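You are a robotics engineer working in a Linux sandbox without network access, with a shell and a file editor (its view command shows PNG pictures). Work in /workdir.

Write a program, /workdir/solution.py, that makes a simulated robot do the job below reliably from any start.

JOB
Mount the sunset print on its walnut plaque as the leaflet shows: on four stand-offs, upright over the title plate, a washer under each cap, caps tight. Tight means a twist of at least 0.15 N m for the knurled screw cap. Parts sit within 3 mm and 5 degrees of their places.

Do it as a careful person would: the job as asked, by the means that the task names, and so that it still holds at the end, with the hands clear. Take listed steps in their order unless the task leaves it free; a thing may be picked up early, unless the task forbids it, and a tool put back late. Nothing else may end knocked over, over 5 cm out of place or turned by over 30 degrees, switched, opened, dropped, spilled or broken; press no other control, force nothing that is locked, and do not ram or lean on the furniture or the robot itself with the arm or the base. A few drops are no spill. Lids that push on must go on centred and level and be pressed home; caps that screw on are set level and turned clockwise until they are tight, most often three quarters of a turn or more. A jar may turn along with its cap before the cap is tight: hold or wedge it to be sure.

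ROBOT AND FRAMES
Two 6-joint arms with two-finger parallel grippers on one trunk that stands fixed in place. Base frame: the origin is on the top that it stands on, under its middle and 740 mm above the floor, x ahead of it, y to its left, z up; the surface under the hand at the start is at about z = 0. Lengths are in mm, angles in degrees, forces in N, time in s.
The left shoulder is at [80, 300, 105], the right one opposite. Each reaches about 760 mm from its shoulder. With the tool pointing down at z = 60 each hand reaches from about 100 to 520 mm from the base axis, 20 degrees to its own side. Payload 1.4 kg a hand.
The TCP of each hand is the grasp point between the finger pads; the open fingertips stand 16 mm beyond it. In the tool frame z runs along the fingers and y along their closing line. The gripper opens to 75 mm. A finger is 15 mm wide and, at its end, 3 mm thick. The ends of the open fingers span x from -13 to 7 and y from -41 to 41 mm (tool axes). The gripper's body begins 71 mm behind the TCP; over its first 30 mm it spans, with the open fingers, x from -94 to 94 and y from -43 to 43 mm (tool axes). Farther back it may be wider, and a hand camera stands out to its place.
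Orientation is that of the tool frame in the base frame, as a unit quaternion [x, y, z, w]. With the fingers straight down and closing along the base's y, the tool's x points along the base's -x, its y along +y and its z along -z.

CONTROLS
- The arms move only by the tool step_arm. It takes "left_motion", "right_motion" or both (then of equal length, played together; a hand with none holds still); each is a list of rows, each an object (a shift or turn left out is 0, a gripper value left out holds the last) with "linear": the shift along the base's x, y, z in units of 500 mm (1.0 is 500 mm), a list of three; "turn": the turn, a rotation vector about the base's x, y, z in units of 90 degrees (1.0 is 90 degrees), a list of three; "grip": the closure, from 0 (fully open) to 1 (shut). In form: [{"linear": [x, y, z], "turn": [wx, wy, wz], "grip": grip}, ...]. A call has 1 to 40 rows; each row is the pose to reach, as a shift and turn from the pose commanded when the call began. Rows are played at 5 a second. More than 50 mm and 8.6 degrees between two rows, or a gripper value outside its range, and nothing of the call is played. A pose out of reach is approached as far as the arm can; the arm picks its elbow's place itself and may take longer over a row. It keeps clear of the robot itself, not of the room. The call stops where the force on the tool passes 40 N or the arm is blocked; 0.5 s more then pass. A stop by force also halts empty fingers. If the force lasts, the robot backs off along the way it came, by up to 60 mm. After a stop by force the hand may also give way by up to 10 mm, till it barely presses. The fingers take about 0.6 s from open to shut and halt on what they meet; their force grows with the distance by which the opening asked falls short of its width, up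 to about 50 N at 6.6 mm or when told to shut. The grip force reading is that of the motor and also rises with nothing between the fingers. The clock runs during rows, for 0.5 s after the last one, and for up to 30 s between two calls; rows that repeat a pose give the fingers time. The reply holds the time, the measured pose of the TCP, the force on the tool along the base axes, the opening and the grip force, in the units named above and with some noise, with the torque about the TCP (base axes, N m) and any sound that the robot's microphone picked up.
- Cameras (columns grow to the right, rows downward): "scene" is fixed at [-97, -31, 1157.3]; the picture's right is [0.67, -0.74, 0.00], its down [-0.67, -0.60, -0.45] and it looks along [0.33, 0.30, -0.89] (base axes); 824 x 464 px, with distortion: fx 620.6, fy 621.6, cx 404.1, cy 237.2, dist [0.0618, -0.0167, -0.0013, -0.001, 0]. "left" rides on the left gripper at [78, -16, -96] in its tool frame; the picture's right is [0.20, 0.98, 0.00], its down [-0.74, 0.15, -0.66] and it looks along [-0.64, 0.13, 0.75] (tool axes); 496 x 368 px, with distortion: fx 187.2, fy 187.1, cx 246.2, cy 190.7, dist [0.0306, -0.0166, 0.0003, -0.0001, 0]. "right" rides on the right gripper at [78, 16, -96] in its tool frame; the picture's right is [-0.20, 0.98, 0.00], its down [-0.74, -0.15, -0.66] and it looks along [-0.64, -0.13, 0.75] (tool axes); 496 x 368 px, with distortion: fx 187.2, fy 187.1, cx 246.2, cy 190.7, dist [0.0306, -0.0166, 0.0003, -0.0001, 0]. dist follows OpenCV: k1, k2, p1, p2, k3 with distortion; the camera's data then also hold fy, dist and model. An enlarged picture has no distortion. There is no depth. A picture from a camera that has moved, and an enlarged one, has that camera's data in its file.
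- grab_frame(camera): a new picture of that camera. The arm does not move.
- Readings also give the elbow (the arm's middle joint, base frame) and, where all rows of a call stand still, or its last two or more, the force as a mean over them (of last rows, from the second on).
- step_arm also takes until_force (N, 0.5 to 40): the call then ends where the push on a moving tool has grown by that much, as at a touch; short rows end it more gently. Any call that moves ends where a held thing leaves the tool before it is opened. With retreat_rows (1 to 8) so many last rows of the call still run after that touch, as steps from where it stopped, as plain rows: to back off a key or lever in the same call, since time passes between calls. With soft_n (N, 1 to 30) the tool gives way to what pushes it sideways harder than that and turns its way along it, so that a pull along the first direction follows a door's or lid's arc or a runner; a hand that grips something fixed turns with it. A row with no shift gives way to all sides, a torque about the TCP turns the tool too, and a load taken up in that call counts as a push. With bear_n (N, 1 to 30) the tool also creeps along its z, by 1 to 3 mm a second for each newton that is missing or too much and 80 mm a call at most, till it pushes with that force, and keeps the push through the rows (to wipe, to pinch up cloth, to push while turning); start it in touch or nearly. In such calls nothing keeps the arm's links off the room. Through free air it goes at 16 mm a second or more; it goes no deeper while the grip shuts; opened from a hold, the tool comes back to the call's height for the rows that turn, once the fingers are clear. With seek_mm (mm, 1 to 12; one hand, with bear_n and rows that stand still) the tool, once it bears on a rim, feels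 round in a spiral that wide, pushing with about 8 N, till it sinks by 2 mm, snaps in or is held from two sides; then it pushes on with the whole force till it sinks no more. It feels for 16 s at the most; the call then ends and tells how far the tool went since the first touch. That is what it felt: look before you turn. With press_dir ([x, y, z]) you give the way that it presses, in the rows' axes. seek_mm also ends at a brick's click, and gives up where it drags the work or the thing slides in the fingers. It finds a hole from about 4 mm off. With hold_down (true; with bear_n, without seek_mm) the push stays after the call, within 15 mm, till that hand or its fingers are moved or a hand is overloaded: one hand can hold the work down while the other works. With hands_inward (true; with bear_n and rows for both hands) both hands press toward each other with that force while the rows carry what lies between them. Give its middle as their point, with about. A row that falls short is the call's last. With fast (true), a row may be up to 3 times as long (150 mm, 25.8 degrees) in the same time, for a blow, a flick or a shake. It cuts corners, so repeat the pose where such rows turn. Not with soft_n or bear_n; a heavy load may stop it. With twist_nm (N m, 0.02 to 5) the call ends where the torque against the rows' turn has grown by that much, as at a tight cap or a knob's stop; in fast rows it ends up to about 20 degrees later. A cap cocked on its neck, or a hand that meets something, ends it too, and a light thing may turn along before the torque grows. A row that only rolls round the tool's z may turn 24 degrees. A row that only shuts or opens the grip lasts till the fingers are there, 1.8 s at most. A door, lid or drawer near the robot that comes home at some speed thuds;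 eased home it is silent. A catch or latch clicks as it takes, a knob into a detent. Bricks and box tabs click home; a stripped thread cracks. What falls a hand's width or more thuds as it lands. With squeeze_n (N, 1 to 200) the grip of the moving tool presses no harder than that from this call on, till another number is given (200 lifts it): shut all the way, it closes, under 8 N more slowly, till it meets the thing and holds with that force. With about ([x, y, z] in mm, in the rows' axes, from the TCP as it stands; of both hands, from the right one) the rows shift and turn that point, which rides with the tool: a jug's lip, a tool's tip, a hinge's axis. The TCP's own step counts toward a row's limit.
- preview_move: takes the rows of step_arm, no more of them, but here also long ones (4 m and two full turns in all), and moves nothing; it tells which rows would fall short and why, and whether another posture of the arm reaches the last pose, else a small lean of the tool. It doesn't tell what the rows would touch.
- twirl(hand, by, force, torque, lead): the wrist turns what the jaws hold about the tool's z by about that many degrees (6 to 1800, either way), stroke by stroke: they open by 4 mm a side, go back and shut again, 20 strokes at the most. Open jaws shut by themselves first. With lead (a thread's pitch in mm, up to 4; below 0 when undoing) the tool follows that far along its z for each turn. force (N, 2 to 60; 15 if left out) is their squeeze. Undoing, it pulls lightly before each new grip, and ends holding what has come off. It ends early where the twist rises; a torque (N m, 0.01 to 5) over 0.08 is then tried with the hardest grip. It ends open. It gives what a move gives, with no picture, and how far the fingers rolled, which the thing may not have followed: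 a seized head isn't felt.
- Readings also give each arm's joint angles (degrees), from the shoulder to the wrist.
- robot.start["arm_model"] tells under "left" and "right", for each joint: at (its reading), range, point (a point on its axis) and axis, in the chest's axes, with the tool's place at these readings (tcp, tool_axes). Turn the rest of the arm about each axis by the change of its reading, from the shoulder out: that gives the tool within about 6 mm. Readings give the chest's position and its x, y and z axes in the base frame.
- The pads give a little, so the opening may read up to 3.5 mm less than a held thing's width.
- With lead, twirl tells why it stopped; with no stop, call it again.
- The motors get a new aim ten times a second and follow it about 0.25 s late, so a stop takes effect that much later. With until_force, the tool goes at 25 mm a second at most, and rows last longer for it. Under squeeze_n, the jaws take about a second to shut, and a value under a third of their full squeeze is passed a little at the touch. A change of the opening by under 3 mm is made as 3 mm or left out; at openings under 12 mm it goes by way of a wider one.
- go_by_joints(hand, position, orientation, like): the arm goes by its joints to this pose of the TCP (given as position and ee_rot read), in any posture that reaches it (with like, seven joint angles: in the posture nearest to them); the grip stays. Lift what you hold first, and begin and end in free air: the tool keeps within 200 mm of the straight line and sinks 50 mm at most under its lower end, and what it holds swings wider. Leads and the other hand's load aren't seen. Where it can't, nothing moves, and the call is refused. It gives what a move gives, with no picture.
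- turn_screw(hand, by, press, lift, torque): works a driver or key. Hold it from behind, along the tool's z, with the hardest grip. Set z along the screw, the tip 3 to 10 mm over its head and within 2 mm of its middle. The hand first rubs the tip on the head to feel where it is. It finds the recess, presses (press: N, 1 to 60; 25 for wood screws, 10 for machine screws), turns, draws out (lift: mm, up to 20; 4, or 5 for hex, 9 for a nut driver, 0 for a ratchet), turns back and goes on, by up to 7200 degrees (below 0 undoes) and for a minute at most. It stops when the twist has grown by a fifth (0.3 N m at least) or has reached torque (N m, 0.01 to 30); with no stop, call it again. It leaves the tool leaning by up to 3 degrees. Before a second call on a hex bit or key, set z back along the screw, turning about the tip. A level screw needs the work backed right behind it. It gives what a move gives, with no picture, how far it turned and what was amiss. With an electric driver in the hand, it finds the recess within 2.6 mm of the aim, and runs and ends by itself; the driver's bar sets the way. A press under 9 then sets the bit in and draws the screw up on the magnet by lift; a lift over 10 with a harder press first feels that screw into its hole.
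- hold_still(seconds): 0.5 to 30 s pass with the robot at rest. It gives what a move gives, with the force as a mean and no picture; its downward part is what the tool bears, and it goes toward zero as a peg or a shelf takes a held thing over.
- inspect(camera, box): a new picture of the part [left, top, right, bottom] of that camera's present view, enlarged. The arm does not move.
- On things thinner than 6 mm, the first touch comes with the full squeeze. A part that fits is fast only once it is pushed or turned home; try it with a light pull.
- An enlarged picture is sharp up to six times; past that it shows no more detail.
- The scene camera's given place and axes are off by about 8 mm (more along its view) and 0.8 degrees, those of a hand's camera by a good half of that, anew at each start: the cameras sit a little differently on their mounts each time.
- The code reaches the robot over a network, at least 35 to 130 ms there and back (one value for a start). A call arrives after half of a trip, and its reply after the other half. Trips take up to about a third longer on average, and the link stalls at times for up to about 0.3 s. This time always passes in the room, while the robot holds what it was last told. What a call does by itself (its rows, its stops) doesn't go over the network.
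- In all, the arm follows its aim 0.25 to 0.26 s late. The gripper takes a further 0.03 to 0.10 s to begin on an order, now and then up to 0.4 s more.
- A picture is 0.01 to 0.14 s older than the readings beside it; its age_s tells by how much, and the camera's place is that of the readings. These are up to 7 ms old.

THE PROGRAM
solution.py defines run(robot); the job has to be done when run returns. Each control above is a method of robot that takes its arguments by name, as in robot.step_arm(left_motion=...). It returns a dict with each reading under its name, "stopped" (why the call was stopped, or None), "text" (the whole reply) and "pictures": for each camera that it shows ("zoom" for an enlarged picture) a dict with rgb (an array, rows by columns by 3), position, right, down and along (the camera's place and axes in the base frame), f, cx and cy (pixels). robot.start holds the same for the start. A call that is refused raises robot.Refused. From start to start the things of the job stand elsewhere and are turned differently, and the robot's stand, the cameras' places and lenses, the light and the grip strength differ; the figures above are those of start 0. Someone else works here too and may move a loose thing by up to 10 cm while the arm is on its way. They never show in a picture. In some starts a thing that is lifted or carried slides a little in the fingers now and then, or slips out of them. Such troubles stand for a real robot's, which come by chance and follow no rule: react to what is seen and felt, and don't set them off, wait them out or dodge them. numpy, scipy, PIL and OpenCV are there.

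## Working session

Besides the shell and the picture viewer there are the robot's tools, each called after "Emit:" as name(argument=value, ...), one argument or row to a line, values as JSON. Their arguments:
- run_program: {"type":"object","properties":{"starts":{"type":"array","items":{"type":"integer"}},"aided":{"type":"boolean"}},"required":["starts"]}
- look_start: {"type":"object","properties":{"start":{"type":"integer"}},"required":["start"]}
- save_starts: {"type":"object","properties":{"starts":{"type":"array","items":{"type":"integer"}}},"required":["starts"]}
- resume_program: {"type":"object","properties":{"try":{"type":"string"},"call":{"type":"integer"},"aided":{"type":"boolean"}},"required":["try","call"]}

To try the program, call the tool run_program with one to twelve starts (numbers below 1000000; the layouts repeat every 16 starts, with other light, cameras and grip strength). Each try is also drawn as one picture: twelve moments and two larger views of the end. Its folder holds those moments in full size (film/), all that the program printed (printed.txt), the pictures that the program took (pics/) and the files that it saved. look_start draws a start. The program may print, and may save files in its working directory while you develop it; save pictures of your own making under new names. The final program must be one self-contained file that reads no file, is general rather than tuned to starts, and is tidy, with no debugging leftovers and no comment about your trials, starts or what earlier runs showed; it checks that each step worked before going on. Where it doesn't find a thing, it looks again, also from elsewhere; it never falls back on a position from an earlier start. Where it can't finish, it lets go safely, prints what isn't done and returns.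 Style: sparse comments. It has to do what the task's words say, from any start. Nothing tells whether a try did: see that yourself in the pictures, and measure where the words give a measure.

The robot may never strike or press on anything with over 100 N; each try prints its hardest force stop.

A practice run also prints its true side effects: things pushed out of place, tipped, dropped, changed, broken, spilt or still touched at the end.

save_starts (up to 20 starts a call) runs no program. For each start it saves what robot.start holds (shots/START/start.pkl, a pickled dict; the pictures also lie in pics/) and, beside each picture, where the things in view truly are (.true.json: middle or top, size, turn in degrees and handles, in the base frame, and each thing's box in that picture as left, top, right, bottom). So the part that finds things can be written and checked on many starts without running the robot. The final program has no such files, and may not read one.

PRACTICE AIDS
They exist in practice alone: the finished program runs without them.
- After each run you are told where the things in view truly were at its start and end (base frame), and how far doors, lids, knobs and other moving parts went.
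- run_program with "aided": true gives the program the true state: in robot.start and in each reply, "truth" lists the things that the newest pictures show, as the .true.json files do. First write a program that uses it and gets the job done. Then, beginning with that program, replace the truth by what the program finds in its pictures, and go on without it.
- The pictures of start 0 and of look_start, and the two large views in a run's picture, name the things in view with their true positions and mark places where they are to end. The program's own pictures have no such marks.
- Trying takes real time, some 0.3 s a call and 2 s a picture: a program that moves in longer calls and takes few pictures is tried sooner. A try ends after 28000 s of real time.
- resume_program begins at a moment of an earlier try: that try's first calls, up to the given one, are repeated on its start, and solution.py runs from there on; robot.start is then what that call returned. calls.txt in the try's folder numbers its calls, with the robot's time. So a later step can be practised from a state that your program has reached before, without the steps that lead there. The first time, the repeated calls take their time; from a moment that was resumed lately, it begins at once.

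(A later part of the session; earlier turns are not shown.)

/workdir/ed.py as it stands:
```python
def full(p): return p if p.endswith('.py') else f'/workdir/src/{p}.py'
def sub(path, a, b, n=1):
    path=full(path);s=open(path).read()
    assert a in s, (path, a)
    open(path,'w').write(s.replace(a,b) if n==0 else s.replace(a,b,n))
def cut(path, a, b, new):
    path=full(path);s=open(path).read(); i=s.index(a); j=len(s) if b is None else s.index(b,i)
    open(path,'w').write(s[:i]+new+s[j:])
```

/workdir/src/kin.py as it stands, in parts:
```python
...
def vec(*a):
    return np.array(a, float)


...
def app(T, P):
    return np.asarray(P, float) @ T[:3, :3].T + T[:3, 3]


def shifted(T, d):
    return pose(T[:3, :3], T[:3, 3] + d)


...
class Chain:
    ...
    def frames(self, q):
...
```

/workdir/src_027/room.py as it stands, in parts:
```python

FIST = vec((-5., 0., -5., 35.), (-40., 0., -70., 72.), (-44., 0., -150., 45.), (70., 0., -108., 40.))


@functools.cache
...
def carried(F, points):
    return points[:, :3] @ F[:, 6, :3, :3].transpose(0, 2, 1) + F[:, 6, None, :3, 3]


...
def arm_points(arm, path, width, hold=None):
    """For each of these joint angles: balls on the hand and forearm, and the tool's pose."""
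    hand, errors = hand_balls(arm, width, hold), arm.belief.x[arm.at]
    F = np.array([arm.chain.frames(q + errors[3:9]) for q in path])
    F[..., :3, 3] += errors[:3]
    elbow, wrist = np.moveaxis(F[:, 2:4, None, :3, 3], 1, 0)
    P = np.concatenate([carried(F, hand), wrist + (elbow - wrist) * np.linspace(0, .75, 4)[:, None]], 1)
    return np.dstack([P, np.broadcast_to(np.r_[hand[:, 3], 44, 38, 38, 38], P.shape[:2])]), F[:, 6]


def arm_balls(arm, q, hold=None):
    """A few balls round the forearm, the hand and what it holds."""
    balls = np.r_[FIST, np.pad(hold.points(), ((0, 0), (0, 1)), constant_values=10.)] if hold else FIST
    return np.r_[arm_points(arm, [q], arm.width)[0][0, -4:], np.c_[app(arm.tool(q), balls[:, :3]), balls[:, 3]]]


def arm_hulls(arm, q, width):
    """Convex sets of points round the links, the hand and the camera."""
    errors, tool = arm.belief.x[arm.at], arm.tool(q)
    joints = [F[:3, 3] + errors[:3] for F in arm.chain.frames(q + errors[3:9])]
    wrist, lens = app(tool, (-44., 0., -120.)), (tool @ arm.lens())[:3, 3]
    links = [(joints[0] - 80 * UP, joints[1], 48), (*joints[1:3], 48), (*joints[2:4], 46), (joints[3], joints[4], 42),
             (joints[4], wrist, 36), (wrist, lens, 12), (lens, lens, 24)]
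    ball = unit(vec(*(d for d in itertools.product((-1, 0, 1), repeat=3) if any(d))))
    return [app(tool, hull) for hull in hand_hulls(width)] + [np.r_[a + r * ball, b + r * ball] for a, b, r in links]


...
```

View /workdir/v/a.png

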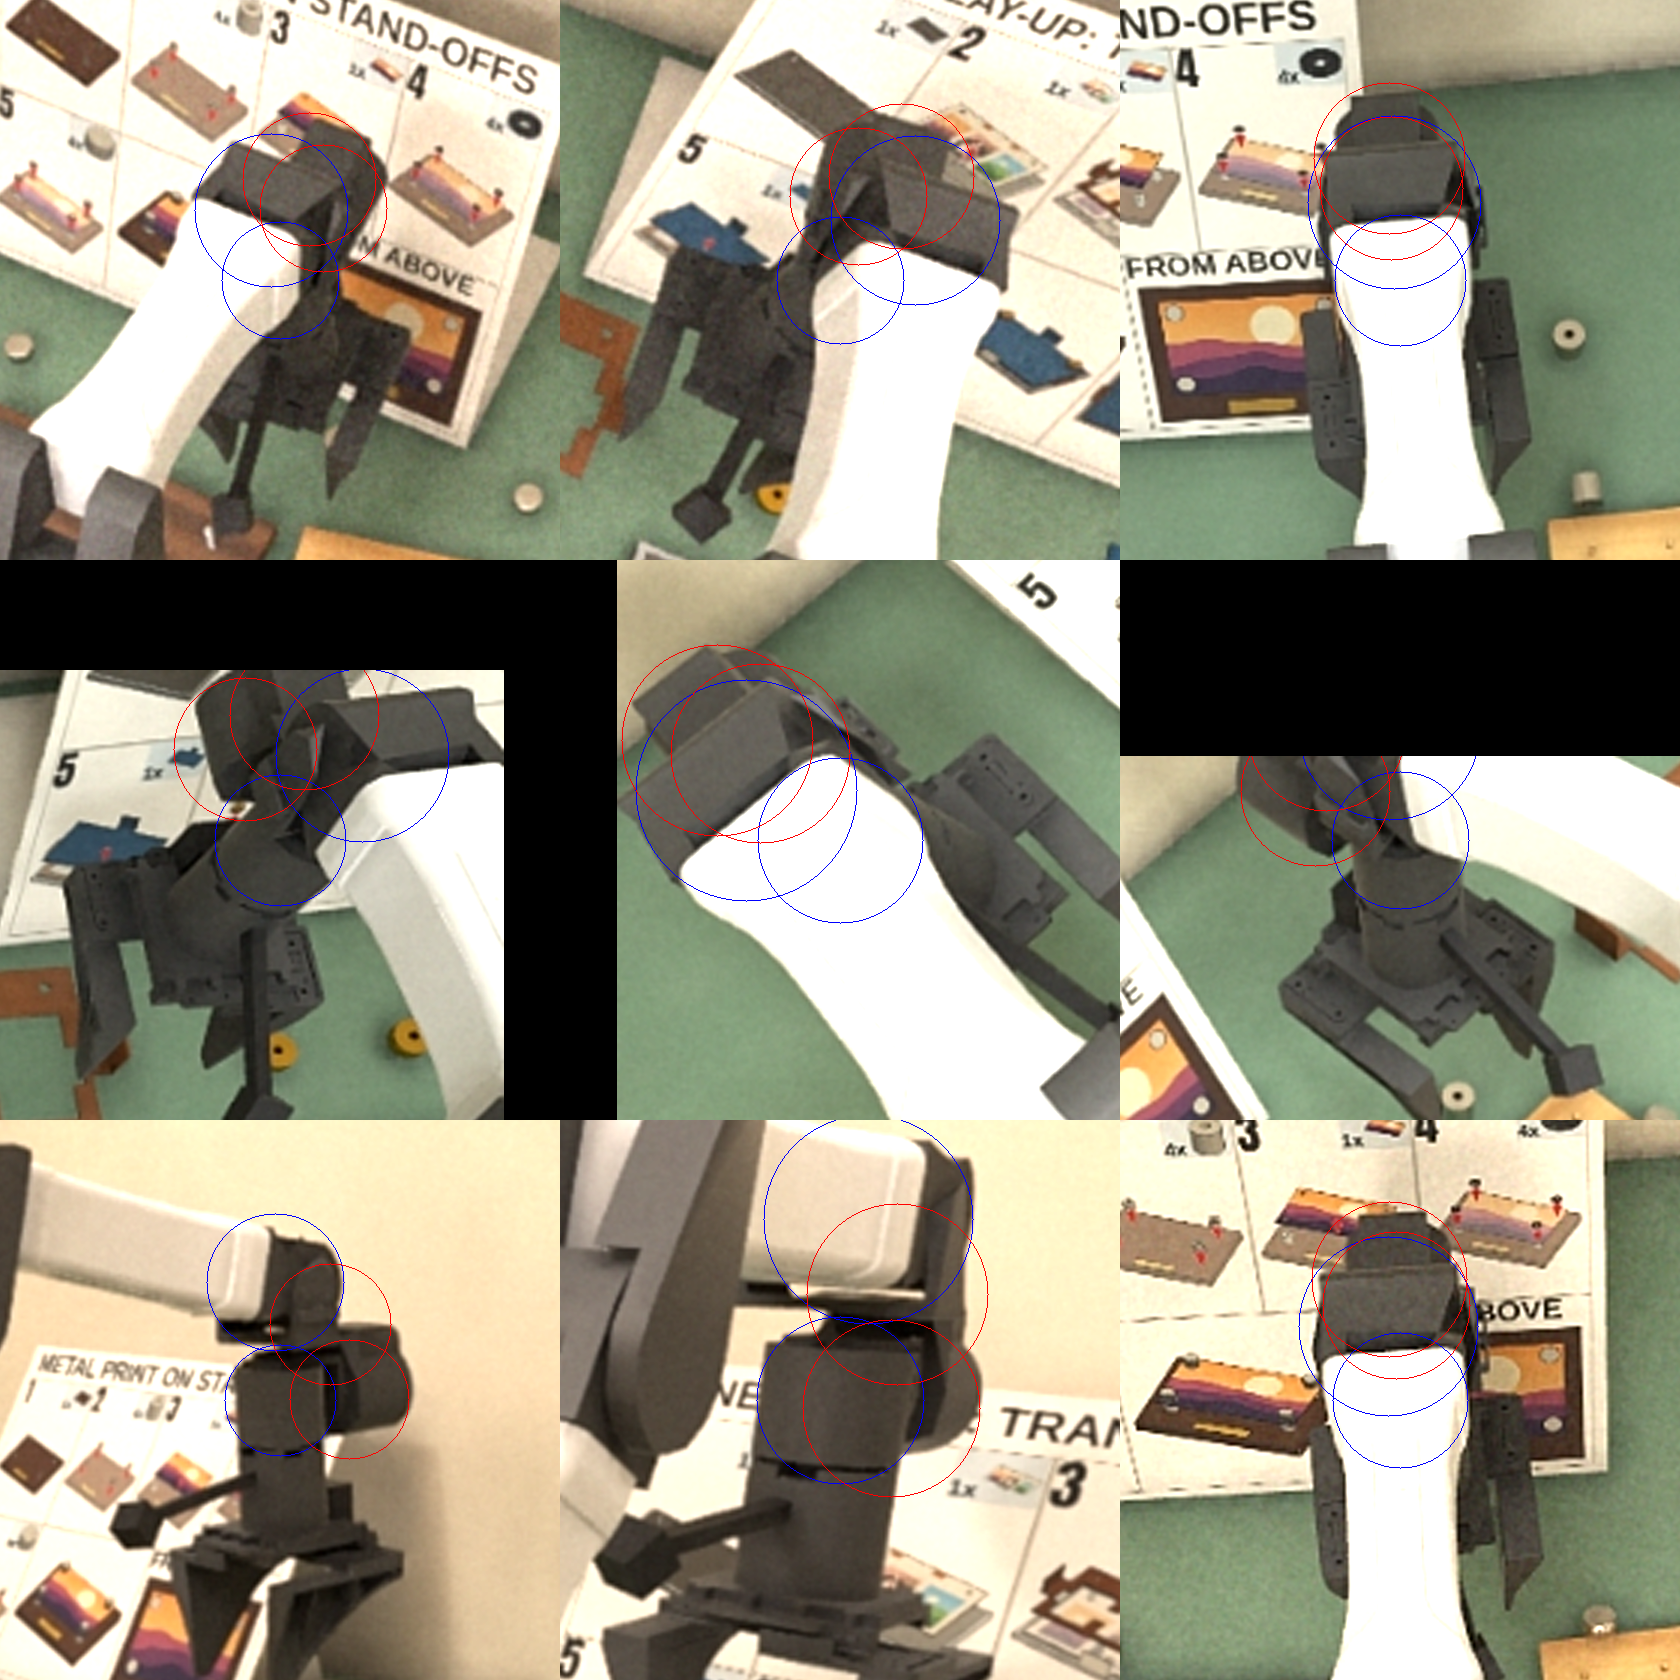

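```bash
cd /workdir; cat t1.py; python3 t1.py 'range(16)' 2>&1 | cut -c1-200 > o1.txt; python3 - <<'E'
from ed import *
sub('room',"""    P = np.concatenate([carried(F, hand), wrist + (elbow - wrist) * np.linspace(0, .75, 4)[:, None]], 1)
    return np.dstack([P, np.broadcast_to(np.r_[hand[:, 3], 44, 38, 38, 38], P.shape[:2])]), F[:, 6]
""","""    motor = wrist + F[:, 3, None, :3, :3] @ MOTOR
    P = np.concatenate([carried(F, hand), motor, wrist + (elbow - wrist) * np.linspace(0, .75, 4)[:, None]], 1)
    return np.dstack([P, np.broadcast_to(np.r_[hand[:, 3], 43, 44, 38, 38, 38], P.shape[:2])]), F[:, 6]
""")
sub('room',"[0][0, -4:]","[0][0, -5:]")
sub('room',"(70., 0., -108., 40.))\n","(70., 0., -108., 40.))\nMOTOR = vec(80., 0., 60.)\n")
sub('room',"""    joints = [F[:3, 3] + errors[:3] for F in arm.chain.frames(q + errors[3:9])]
""","""    frames = [shifted(F, errors[:3]) for F in arm.chain.frames(q + errors[3:9])]
    joints = [F[:3, 3] for F in frames]
""")
sub('room',"(joints[4], wrist, 36), (wrist","(joints[4], app(frames[3], MOTOR), 38), (joints[4], wrist, 36), (wrist")
E
python3 t1.py 'range(16)' 2>&1 | cut -c1-200 > o2.txt; cat o1.txt; echo; cat o2.txt
```

```text
exec(open('dev.py').read())
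def sim(s):
    S=layout(s);S.stray=None
    HOME=lambda a:vec(-75.*a.chain.sign,-10.,98.,80.,0.,-60.*a.chain.sign)
    for a in S.arms: a.q=a.aim=HOME(a);a.hold=None;a.width=22.
    S.parked=set(S.arms)
    t=time.time();M=Mounting(S);print('==',s,S.plaque.pose()[:2,3].round(),end=' ')
    def go(arm,q,width=None):
        S.furnish(arm);p=None if q is None else S.room.route(arm,arm.q,q,arm.width)
        if p is None: print('   NO PATH',q is not None and S.room.clearance(arm,[q],arm.width,arm.hold))
        elif len(p)>3: print('   long',len(p))
        if q is not None: arm.q=q
        S.parked.discard(arm)
    S.travel=go
    def regard(arms,P,d):
        try:
            a=S.regard(arms,P,d);e=(a.tool()@a.lens())[:3,3]-P.mean(0);v=a.wide.bare();v.T=a.tool()@a.lens();o=S.other(a);print('      dist',round(np.linalg.norm(e)),'elev',round(np.degrees(np.arcsin(unit(e)[2]))),'face',o.hold and round(np.degrees(np.arcsin(unit(e)@o.hold.pose()[:3,2]))),'vis',v.covered(a.hulls()+(arm_hulls(o,o.q,1.) if o.hold else [])).clear(v.project(P)).mean().round(2),a.q.round())
        except Setback as e: print('   FAIL',e)
    p=M.first_pinch();arm=p.arm;tilt=M.tilt(p,M.lying());held,flat,back=M.lying().stations(p,tilt)
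    go(arm,leaning(arm,shifted(back,45*UP)));arm.q=arm.solve(shifted(held,30*UP));print('   take tilt',tilt)
    S.things.remove(S.print)
    for _ in range(4):
        arm.hold=Sheet(M.at,arm,inv(p.T),p.spot,M.SLIP);M.pinch=p;arm.width=1.
        m=M.next_meeting()
        if not m:break
        q,P=m;b=q.arm;S.park(b);go(arm,arm.solve(P@p.T));regard([b],app(P,SHEET),280.);b.width=38.;go(b,leaning(b,P@shifted(q.T,2*q.away)));b.q=b.solve(P@q.T)
        arm.hold=None;arm.width=38.;b.hold=Sheet(M.at,b,inv(q.T),q.spot,M.SLIP);arm.q=leaning(arm,shifted(P@shifted(p.T,2*p.away),45*UP));S.park(arm);arm,p=b,q
    lie=M.on_studs();tilt=M.tilt(p,lie);T=lie.tool(p,tilt);M.carry(arm,lie);c=S.vantage([S.other(arm)],app(arm.hold.pose(),SHEET),280.)[0];print('   vantage',c,math.dist(S.other(arm).chain.base,S.plaque.pose()[:3,3]));M.carry(arm,lie,(c>7.5)*(30*arm.chain.sign-heading(S.plaque.pose()[:3,3]-arm.chain.base)))
    print('   lay tilt',tilt);regard([S.other(arm)],app(arm.hold.pose(),SHEET),280.);S.park(S.other(arm));M.carry(arm,lie)
    arm.hold=None;P=S.stray=S.plaque.pose()@pose(p=vec(0,8.7,51.3));regard(S.arms,app(P,SHEET),260.)
    print(f'   {time.time()-t:.0f}s')
for s in (eval(sys.argv[1]) if len(sys.argv)>1 else range(16)): sim(s)
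== 0 [301. 422.] print plan ('l', 1, 28, -15, 1) 4.4
   take tilt 14.0
  onward 2.2 3.4 2.2 None
   vantage 9.1695435447482 768.0903805612102
   lay tilt 10.0
  regard right 3.6 [  85. -104.  246.]
      dist 279 elev 61 face 71 vis 0.93 [33. 35. 58. 79. 51. 94.]
  regard left 1.7 [ 15.  16. 259.]
      dist 260 elev 85 face None vis 0.97 [  50.  -14.  105.   82.  -18. -110.]
   6s
== 1 [270. 391.] print plan ('l', 1, 0, 0, 1) 5.5
   take tilt 18.0
  onward inf 3.1 3.1 (('r', 2, 0, -15, 1), array([400.,   0., 210.]), -113)
   long 5
  regard right 5.0 [ -12. -193.  203.]
      dist 279 elev 46 face 46 vis 0.89 [ -0.   0.  95.  66.  63. 111.]
  onward 1.5 4.6 1.5 None
   vantage 4.7051390561220625 252.3394956846268
   lay tilt 14.0
  regard left 4.7 [-201.  -86.  175.]
      dist 279 elev 39 face 37 vis 0.97 [ 40. -45. 105.  81. -12.  16.]
  regard left 3.6 [-154.  -11.  209.]
      dist 259 elev 54 face None vis 0.94 [ 35. -25. 105.  78. -14.  33.]
   9s
== 2 [316.  91.] print plan ('r', 2, 0, -30, 1) 6.4
   take tilt 24.0
  onward 2.5 3.3 2.5 None
   vantage 3.7213582483947154 346.7200907580705
   lay tilt 18.0
  regard left 3.7 [-51.  17. 217.]
      dist 223 elev 76 face 71 vis 0.94 [-73. -16. 110.  71.  33. 110.]
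  regard right 2.3 [  42. -117.  229.]
      dist 259 elev 62 face None vis 0.94 [ 23.  14. 101.  52.  48. 110.]
   7s
== 3 [187. 569.] print plan ('l', 2, 0, 0, 1) 9.8
   take tilt 18.0
  onward inf 7.9 7.9 (('r', 3, -28, -30, 1), array([400.,   0., 210.]), 165)
  regard right 5.8 [ -28. -225.  164.]
      dist 279 elev 36 face 36 vis 0.97 [ -8.  -1. 106.  68.  65.  98.]
  onward inf 5.6 5.6 (('l', 1, -28, 0, -1), array([280., -60., 210.]), -180)
  regard left 5.2 [ 56. 184. 204.]
      dist 279 elev 47 face 47 vis 0.83 [-13.   3.  92.  82. -63. -96.]
  onward 2.5 6.4 2.5 None
   vantage inf 884.3077711160968
   lay tilt 18.0
  regard right 4.5 [ 68. -83. 197.]
      dist 223 elev 61 face 72 vis 0.91 [31. 40. 62. 75. 50. 94.]
  regard left 1.5 [-11. -61. 252.]
      dist 260 elev 76 face None vis 0.97 [ 24. -23. 124.  70.  35. 106.]
   8s
== 4 [221.  16.] print plan ('r', 2, 0, 0, 1) 5.7
   take tilt 18.0
  onward 4.0 6.1 4.0 None
   vantage 4.710579959791033 343.29832672025617
   lay tilt 18.0
  regard left 4.7 [ 25.  48. 217.]
      dist 224 elev 76 face 84 vis 0.8 [ -25.  -12.  112.   72.  -34. -108.]
  regard right 1.9 [ 44. -39. 253.]
      dist 260 elev 77 face None vis 0.91 [26.  7. 97. 78. 38. 86.]
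   7s
== 5 [316. 431.] print plan ('l', 1, -28, -15, -1) 7.0
   take tilt 18.0
  onward 3.5 6.3 3.5 None
   vantage 15.791998729266712 781.9881229145475
   lay tilt 18.0
  regard right 5.5 [  71. -241.  263.]
      dist 363 elev 46 face 37 vis 0.97 [ 16.   9.  98.  58.  65. 106.]
  regard left 1.9 [-48. -44. 252.]
      dist 260 elev 75 face None vis 0.97 [-11. -27. 125.  73.  32. 111.]
   6s
== 6 [309. 538.] print plan ('l', 1, 0, 30, 1) 2.5
   take tilt 14.0
  onward 0.9 4.3 0.9 None
   vantage inf 880.2500410950596
   lay tilt 10.0
  regard right 3.6 [  30. -111.  255.]
      dist 279 elev 66 face 75 vis 0.97 [ 26.  14.  77.  73.  34. 111.]
  regard left 1.7 [-59.  20. 252.]
      dist 259 elev 76 face None vis 0.97 [  74.   -8.  113.   66.  -34. -111.]
   4s
== 7 [286. 215.] print plan ('l', 2, -20, -30, -1) 6.0
   take tilt 24.0
  onward inf 1.7 1.7 (('r', 3, -28, 0, 1), array([400., -60., 210.]), 135)
   long 4
  regard right 4.7 [-192.  -21.  202.]
      dist 281 elev 46 face 46 vis 0.91 [  86.   -9.  105.   72.  -66. -103.]
  onward 0.1 3.2 0.1 None
   vantage 4.236027259798635 263.38253943548744
   lay tilt 3.0
  regard left 4.2 [-53.  -3. 218.]
      dist 224 elev 76 face 76 vis 0.86 [-73. -24. 123.  81.  35.  85.]
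  regard right 1.8 [ 48. -43. 252.]
      dist 260 elev 76 face None vis 1.0 [ 46.  48.  38.  80.  32. 107.]
   14s
== 8 [281. 424.] print plan ('l', 1, -28, 15, 1) 6.4
   take tilt 24.0
  onward inf 2.4 2.4 (('r', 2, 0, 15, 1), array([400.,   0., 210.]), -135)
   long 4
  regard right 5.1 [ -12. -193.  203.]
      dist 279 elev 47 face 46 vis 0.86 [ -1.   1.  94.  66.  64. 111.]
  onward 0.8 3.9 0.8 None
   vantage 3.5243609355527514 274.7065351368135
   lay tilt 10.0
  regard left 3.5 [-40. -35. 218.]
      dist 223 elev 76 face 68 vis 0.91 [-18. -35. 126.  77.  34. 106.]
  regard left 2.5 [-18.  12. 259.]
      dist 259 elev 85 face None vis 0.89 [ -1. -18. 110.  81.  20. 101.]
   10s
== 9 [270. 399.] print plan ('l', 2, 0, 15, -1) 6.7
   take tilt 18.0
  onward inf 3.6 3.6 (('r', 0, -20, -30, 1), array([400.,   0., 210.]), 98)
  regard right 5.1 [ -12. -193.  202.]
      dist 279 elev 46 face 46 vis 0.86 [ -1.  -3.  98.  65.  63. 108.]
  onward 1.5 4.4 1.5 None
   vantage 5.188958871527344 254.81708679183473
   lay tilt 14.0
  regard left 5.2 [-132.   -9.  181.]
      dist 223 elev 54 face 55 vis 0.83 [ 33. -22.  98.  81. -10.  31.]
  regard left 3.1 [-60. -16. 198.]
      dist 207 elev 73 face None vis 0.97 [18.  2. 99. 81.  5. 17.]
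   10s
== 10 [315. 381.] print plan ('l', 1, 0, 0, 1) 3.5
   take tilt 6.0
  onward inf 3.0 3.0 (('r', 2, 0, 15, 1), array([400.,   0., 210.]), -142)
   long 5
  regard right 5.1 [ -11. -192.  203.]
      dist 279 elev 47 face 46 vis 0.86 [ -1.  -1.  94.  65.  65. 110.]
  onward 1.4 4.5 1.4 None
   vantage 3.753572879407701 287.54196737615104
   lay tilt 10.0
  regard left 3.8 [-39. -34. 218.]
      dist 224 elev 76 face 69 vis 0.89 [-27. -21. 118.  79.  33.  98.]
  regard left 2.5 [-46. -40. 253.]
      dist 260 elev 76 face None vis 0.94 [-30. -21. 121.  78.  33.  95.]
   10s
== 11 [286. 410.] print plan ('l', 2, -40, 30, -1) 8.0
   take tilt 24.0
  onward inf 3.4 3.6 (('r', 0, 0, 0, 1), array([340.,   0., 210.]), 75)
  regard right 5.9 [ -29. -225.  164.]
      dist 279 elev 36 face 36 vis 0.94 [ -7. -15. 117.  71.  63.  95.]
  onward 1.2 4.2 1.2 None
   vantage 3.673442708125986 272.715895084956
   lay tilt 6.0
  regard left 3.7 [-51.  18. 218.]
      dist 224 elev 76 face 77 vis 0.96 [ 85. -37. 128.  82. -35. -94.]
  regard left 2.8 [-137.  -20.  220.]
      dist 259 elev 58 face None vis 0.97 [ 31. -15. 101.  81.  -5.  33.]
   10s
== 12 [280. 421.] print plan ('l', 1, 0, 15, 1) 7.1
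   take tilt 24.0
  onward inf 3.1 3.1 (('r', 2, 20, 15, 1), array([400.,   0., 210.]), -135)
  regard right 4.8 [ -12. -193.  202.]
      dist 279 elev 46 face 46 vis 0.91 [ -0.  -0.  98.  63.  65. 110.]
  onward 1.4 4.3 1.4 None
   vantage 3.563812261147123 271.6344575645224
   lay tilt 6.0
  regard left 3.6 [-40. -35. 218.]
      dist 223 elev 76 face 72 vis 0.91 [-24. -32. 128.  78.  35.  95.]
  regard left 2.5 [-47. -41. 252.]
      dist 259 elev 76 face None vis 0.94 [-28. -32. 129.  79.  35.  91.]
   9s
== 13 [322. 105.] print plan ('l', 1, 55, 0, 1) 5.9
   take tilt 14.0
  onward inf 3.6 3.6 (('r', 2, 0, -30, 1), array([400.,   0., 210.]), -105)
  regard right 4.8 [ -12. -191.  204.]
      dist 279 elev 47 face 47 vis 0.91 [ -1.   2.  95.  67.  65. 109.]
  onward 1.5 3.2 1.5 None
   vantage 3.501002841493363 342.90019176179027
   lay tilt 14.0
  regard left 3.5 [-134.   20.  245.]
      dist 280 elev 61 face 60 vis 0.94 [-84. -21. 120.  79.  51.  99.]
  regard right 2.3 [  40. -116.  229.]
      dist 259 elev 62 face None vis 0.94 [ 25.  17. 101.  49.  49. 111.]
   10s
== 14 [305. 537.] print plan ('l', 2, 0, -15, 1) 7.2
   take tilt 24.0
  onward 2.5 4.6 2.5 None
   vantage inf 878.582089459191
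   lay tilt 14.0
  regard right 5.0 [  41. -173.  216.]
      dist 279 elev 51 face 64 vis 0.89 [ 20.  22.  82.  68.  50. 105.]
  regard left 1.4 [-22.   5. 259.]
      dist 260 elev 85 face None vis 0.97 [ 22.  -3.  97.  78.  21. 103.]
   5s
== 15 [292. 112.] print plan ('r', 2, -20, -15, 1) 8.1
   take tilt 30.0
  onward 1.9 4.0 1.9 None
   vantage 3.734499524776645 316.2870066060879
   lay tilt 14.0
  regard left 3.7 [-49.  17. 218.]
      dist 224 elev 77 face 76 vis 0.94 [-75. -22. 117.  72.  31. 112.]
  regard right 2.0 [ 44. -42. 253.]
      dist 261 elev 76 face None vis 0.91 [36. 29. 68. 76. 35. 95.]
   8s

== 0 [301. 422.] print plan ('l', 1, 0, 0, 1) 4.6
   take tilt 14.0
  onward inf 3.4 3.4 (('r', 2, 0, -15, 1), array([400.,   0., 210.]), -113)
  regard right 4.6 [ -20. -176.  217.]
      dist 280 elev 51 face 51 vis 0.94 [ -1.  -1.  85.  81.  51. 103.]
  onward 1.8 4.9 1.8 None
   vantage 4.422113841943157 289.4609315269571
   lay tilt 14.0
  regard left 4.4 [-91.   9. 205.]
      dist 224 elev 66 face 64 vis 0.97 [  77.  -37.  127.   82.  -33. -104.]
  regard left 2.8 [-47. -40. 252.]
      dist 260 elev 76 face None vis 0.89 [-17. -28. 124.  76.  35. 107.]
   10s
== 1 [270. 391.] print plan ('l', 1, 0, 0, 1) 5.7
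   take tilt 18.0
  onward inf 3.1 3.1 (('r', 2, 0, -15, 1), array([400.,   0., 210.]), -113)
   long 5
  regard right 5.0 [ -12. -193.  203.]
      dist 279 elev 46 face 46 vis 0.89 [ -0.   0.  95.  66.  63. 111.]
  onward 1.5 4.6 1.5 None
   vantage 4.7051390561220625 252.3394956846268
   lay tilt 14.0
  regard left 4.7 [-201.  -86.  175.]
      dist 279 elev 39 face 37 vis 0.97 [ 40. -45. 105.  81. -12.  16.]
  regard left 3.6 [-154.  -11.  209.]
      dist 259 elev 54 face None vis 0.94 [ 35. -25. 105.  78. -14.  33.]
   10s
== 2 [316.  91.] print plan ('r', 2, 0, -30, 1) 6.4
   take tilt 24.0
  onward 2.5 3.7 2.5 None
   vantage 3.7213582483947154 346.7200907580705
   lay tilt 18.0
  regard left 3.7 [-51.  17. 217.]
      dist 223 elev 76 face 71 vis 0.94 [-73. -16. 110.  71.  33. 110.]
  regard right 2.3 [  42. -117.  229.]
      dist 259 elev 62 face None vis 0.94 [ 23.  14. 101.  52.  48. 110.]
   8s
== 3 [187. 569.] print plan ('l', 2, 0, 0, 1) 9.8
   take tilt 18.0
  onward inf 7.9 7.9 (('r', 3, -28, -30, 1), array([400.,   0., 210.]), 165)
  regard right 5.8 [ -28. -225.  164.]
      dist 279 elev 36 face 36 vis 0.97 [ -8.  -1. 106.  68.  65.  98.]
  onward inf 5.6 5.6 (('l', 1, -28, 0, -1), array([280., -60., 210.]), -180)
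  regard left 5.2 [ 56. 184. 204.]
      dist 279 elev 47 face 47 vis 0.83 [-13.   3.  92.  82. -63. -96.]
  onward 2.5 6.4 2.5 None
   vantage inf 884.3077711160968
   lay tilt 18.0
  regard right 4.5 [ 68. -83. 197.]
      dist 223 elev 61 face 72 vis 0.91 [31. 40. 62. 75. 50. 94.]
  regard left 1.5 [-11. -61. 252.]
      dist 260 elev 76 face None vis 0.97 [ 24. -23. 124.  70.  35. 106.]
   8s
== 4 [221.  16.] print plan ('r', 2, 0, 0, 1) 5.7
   take tilt 18.0
  onward 4.0 6.1 4.0 None
   vantage 4.710579959791033 343.29832672025617
   lay tilt 18.0
  regard left 4.7 [ 25.  48. 217.]
      dist 224 elev 76 face 84 vis 0.8 [ -25.  -12.  112.   72.  -34. -108.]
  regard right 1.9 [ 44. -39. 253.]
      dist 260 elev 77 face None vis 0.91 [26.  7. 97. 78. 38. 86.]
   7s
== 5 [316. 431.] print plan ('l', 1, -28, -15, -1) 7.0
   take tilt 18.0
  onward 3.5 6.3 3.5 None
   vantage 15.791998729266712 781.9881229145475
   lay tilt 18.0
  regard right 5.5 [  71. -241.  263.]
      dist 363 elev 46 face 37 vis 0.97 [ 16.   9.  98.  58.  65. 106.]
  regard left 1.9 [-48. -44. 252.]
      dist 260 elev 75 face None vis 0.97 [-11. -27. 125.  73.  32. 111.]
   6s
== 6 [309. 538.] print plan ('l', 1, 0, 30, 1) 2.5
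   take tilt 14.0
  onward 0.9 4.3 0.9 None
   vantage inf 880.2500410950596
   lay tilt 10.0
  regard right 3.6 [  30. -111.  255.]
      dist 279 elev 66 face 75 vis 0.97 [ 26.  14.  77.  73.  34. 111.]
  regard left 1.7 [-59.  20. 252.]
      dist 259 elev 76 face None vis 0.97 [  74.   -8.  113.   66.  -34. -111.]
   4s
== 7 [286. 215.] print plan ('l', 2, -20, -30, -1) 6.0
   take tilt 24.0
  onward inf 1.7 1.7 (('r', 3, -28, 0, 1), array([400., -60., 210.]), 135)
   long 4
  regard right 4.8 [  -2. -108.  196.]
      dist 224 elev 61 face 61 vis 0.89 [  2.   1.  89.  73.  47. 105.]
  onward 0.1 3.2 0.1 None
   vantage 4.236027259798635 263.38253943548744
   lay tilt 3.0
  regard left 4.2 [-53.  -3. 218.]
      dist 224 elev 76 face 76 vis 0.86 [-73. -24. 123.  81.  35.  85.]
  regard right 1.8 [ 48. -43. 252.]
      dist 260 elev 76 face None vis 1.0 [ 46.  48.  38.  80.  32. 107.]
   9s
== 8 [281. 424.] print plan ('l', 1, -28, 15, 1) 6.4
   take tilt 24.0
  onward inf 2.4 2.4 (('r', 2, 0, 15, 1), array([400.,   0., 210.]), -135)
   long 4
  regard right 5.1 [ -12. -193.  203.]
      dist 279 elev 47 face 46 vis 0.86 [ -1.   1.  94.  66.  64. 111.]
  onward 0.8 3.9 0.8 None
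   vantage 3.5243609355527514 274.7065351368135
   lay tilt 10.0
  regard left 3.5 [-40. -35. 218.]
      dist 223 elev 76 face 68 vis 0.91 [-18. -35. 126.  77.  34. 106.]
  regard left 2.5 [-18.  12. 259.]
      dist 259 elev 85 face None vis 0.89 [ -1. -18. 110.  81.  20. 101.]
   10s
== 9 [270. 399.] print plan ('l', 2, 0, 15, -1) 6.7
   take tilt 18.0
  onward inf 3.6 3.6 (('r', 0, -20, -30, 1), array([400.,   0., 210.]), 98)
  regard right 5.1 [ -12. -193.  202.]
      dist 279 elev 46 face 46 vis 0.86 [ -1.  -3.  98.  65.  63. 108.]
  onward 1.5 4.4 1.5 None
   vantage 5.188958871527344 254.81708679183473
   lay tilt 14.0
  regard left 5.2 [-132.   -9.  181.]
      dist 223 elev 54 face 55 vis 0.83 [ 33. -22.  98.  81. -10.  31.]
  regard left 3.1 [-60. -16. 198.]
      dist 207 elev 73 face None vis 0.97 [18.  2. 99. 81.  5. 17.]
   9s
== 10 [315. 381.] print plan ('l', 1, 0, 0, 1) 3.5
   take tilt 6.0
  onward inf 3.0 3.0 (('r', 2, 0, 15, 1), array([400.,   0., 210.]), -142)
   long 5
  regard right 5.1 [ -11. -192.  203.]
      dist 279 elev 47 face 46 vis 0.86 [ -1.  -1.  94.  65.  65. 110.]
  onward 1.4 4.5 1.4 None
   vantage 3.753572879407701 287.54196737615104
   lay tilt 10.0
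  regard left 3.8 [-39. -34. 218.]
      dist 224 elev 76 face 69 vis 0.89 [-27. -21. 118.  79.  33.  98.]
  regard left 2.5 [-46. -40. 253.]
      dist 260 elev 76 face None vis 0.94 [-30. -21. 121.  78.  33.  95.]
   9s
== 11 [286. 410.] print plan ('l', 2, -40, 30, -1) 8.7
   take tilt 24.0
  onward inf 3.4 3.6 (('r', 0, 0, 0, 1), array([340.,   0., 210.]), 75)
  regard right 5.9 [ -29. -225.  164.]
      dist 279 elev 36 face 36 vis 0.94 [ -7. -15. 117.  71.  63.  95.]
  onward 1.2 4.2 1.2 None
   vantage 3.673442708125986 272.715895084956
   lay tilt 6.0
  regard left 3.7 [-51.  18. 218.]
      dist 224 elev 76 face 77 vis 0.96 [ 85. -37. 128.  82. -35. -94.]
  regard left 2.8 [-137.  -20.  220.]
      dist 259 elev 58 face None vis 0.97 [ 31. -15. 101.  81.  -5.  33.]
   10s
== 12 [280. 421.] print plan ('l', 1, 0, 15, 1) 7.1
   take tilt 24.0
  onward inf 3.1 3.1 (('r', 2, 20, 15, 1), array([400.,   0., 210.]), -135)
  regard right 4.8 [ -12. -193.  202.]
      dist 279 elev 46 face 46 vis 0.91 [ -0.  -0.  98.  63.  65. 110.]
  onward 1.4 4.3 1.4 None
   vantage 3.563812261147123 271.6344575645224
   lay tilt 6.0
  regard left 3.6 [-40. -35. 218.]
      dist 223 elev 76 face 72 vis 0.91 [-24. -32. 128.  78.  35.  95.]
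  regard left 2.5 [-47. -41. 252.]
      dist 259 elev 76 face None vis 0.94 [-28. -32. 129.  79.  35.  91.]
   9s
== 13 [322. 105.] print plan ('l', 1, 55, 0, 1) 5.9
   take tilt 14.0
  onward inf 3.6 3.6 (('r', 2, 0, -30, 1), array([400.,   0., 210.]), -105)
  regard right 4.8 [ -12. -191.  204.]
      dist 279 elev 47 face 47 vis 0.91 [ -1.   2.  95.  67.  65. 109.]
  onward 1.5 5.0 1.5 None
   vantage 4.32727329667211 342.90019176179027
   lay tilt 14.0
  regard left 4.3 [-93.   7. 204.]
      dist 224 elev 65 face 63 vis 0.97 [-75. -17. 119.  73.  35. 108.]
  regard right 2.3 [  40. -116.  229.]
      dist 259 elev 62 face None vis 0.94 [ 25.  17. 101.  49.  49. 111.]
   10s
== 14 [305. 537.] print plan ('l', 1, 0, 15, 1) 7.3
   take tilt 10.0
  onward inf 5.8 5.8 (('r', 3, -28, -15, 1), array([280.,   0., 210.]), -180)
  regard right 4.8 [ -13. -193.  202.]
      dist 280 elev 46 face 46 vis 0.91 [ -1. -24. 115.  73.  64. 112.]
  onward inf 3.3 3.3 (('l', 2, 0, 15, 1), array([400.,   0., 210.]), 120)
  regard left 4.8 [-11. 192. 204.]
      dist 280 elev 47 face 47 vis 0.91 [   0.   -3.   97.   64.  -62. -111.]
  onward 1.5 4.6 1.5 None
   vantage inf 878.582089459191
   lay tilt 10.0
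  regard right 4.8 [  41. -173.  216.]
      dist 279 elev 51 face 61 vis 0.91 [ 20.  22.  84.  66.  50. 105.]
  regard left 1.8 [-22.   5. 259.]
      dist 260 elev 85 face None vis 0.97 [ 22.  -3.  97.  78.  21. 103.]
   7s
== 15 [292. 112.] print plan ('r', 2, -20, -15, 1) 8.1
   take tilt 30.0
  onward 1.9 4.6 1.9 None
   vantage 3.734499524776645 316.2870066060879
   lay tilt 14.0
  regard left 3.7 [-49.  17. 218.]
      dist 224 elev 77 face 76 vis 0.94 [-75. -22. 117.  72.  31. 112.]
  regard right 2.0 [ 44. -42. 253.]
      dist 261 elev 76 face None vis 0.91 [36. 29. 68. 76. 35. 95.]
   7s
```

```bash
cd /workdir && ls && wc -l src/*.py && cat build.sh && cat exp/full.py
```

```text
__pycache__
a1.txt
a2.txt
aims.py
bias.pkl
build.sh
col0.py
collect.py
dev.py
e.py
ed.py
err0.py
exam.pkl
exp
fg0.py
fg1.py
fg2.py
fg3.py
held.pkl
kin_check.py
lagfit.py
last.sh
lay.py
lint.py
o1.txt
o2.txt
p1.py
p2.py
pc.py
pics
pl0.py
pl1.py
plot.py
replay.py
res.sh
runs
selffit.py
sheet.py
shots
show.py
smoke.py
solution.py
src
src_020
src_022
src_023
src_024
src_025
src_026
src_027
start0
t.py
t1.py
t10.py
t11.py
t12.py
t13.py
t14.py
t15.py
t16.py
t17.py
t18.py
t19.py
t2.py
t20.py
t21.py
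t22.py
t23.py
t24.py
t25.py
t26.py
t27.py
t3.py
t4.py
t5.py
t6.py
t7.py
t8.py
t9.py
tile.py
v
world.py
   314 src/arm.py
    58 src/belief.py
    89 src/cam.py
   104 src/caps.py
   134 src/edge.py
   149 src/find.py
   351 src/hands.py
    74 src/job.py
   129 src/kin.py
   164 src/parts.py
   187 src/room.py
   314 src/scene.py
   527 src/sheet.py
   169 src/things.py
  2763 total
#!/bin/bash
cd /workdir
S=""; for m in kin cam edge things belief arm find parts room scene hands sheet caps job; do [ -f src/$m.py ] && S="$S src/$m.py"; done
if [ -n "$1" ]; then cat $S exp/base.py exp/$1.py > solution.py; else cat $S | grep -v '#D$' > solution.py; fi
python3 -m py_compile solution.py && wc -l solution.py
UNTIL=0;LIMIT=80
def main(r): real_run(r)
```

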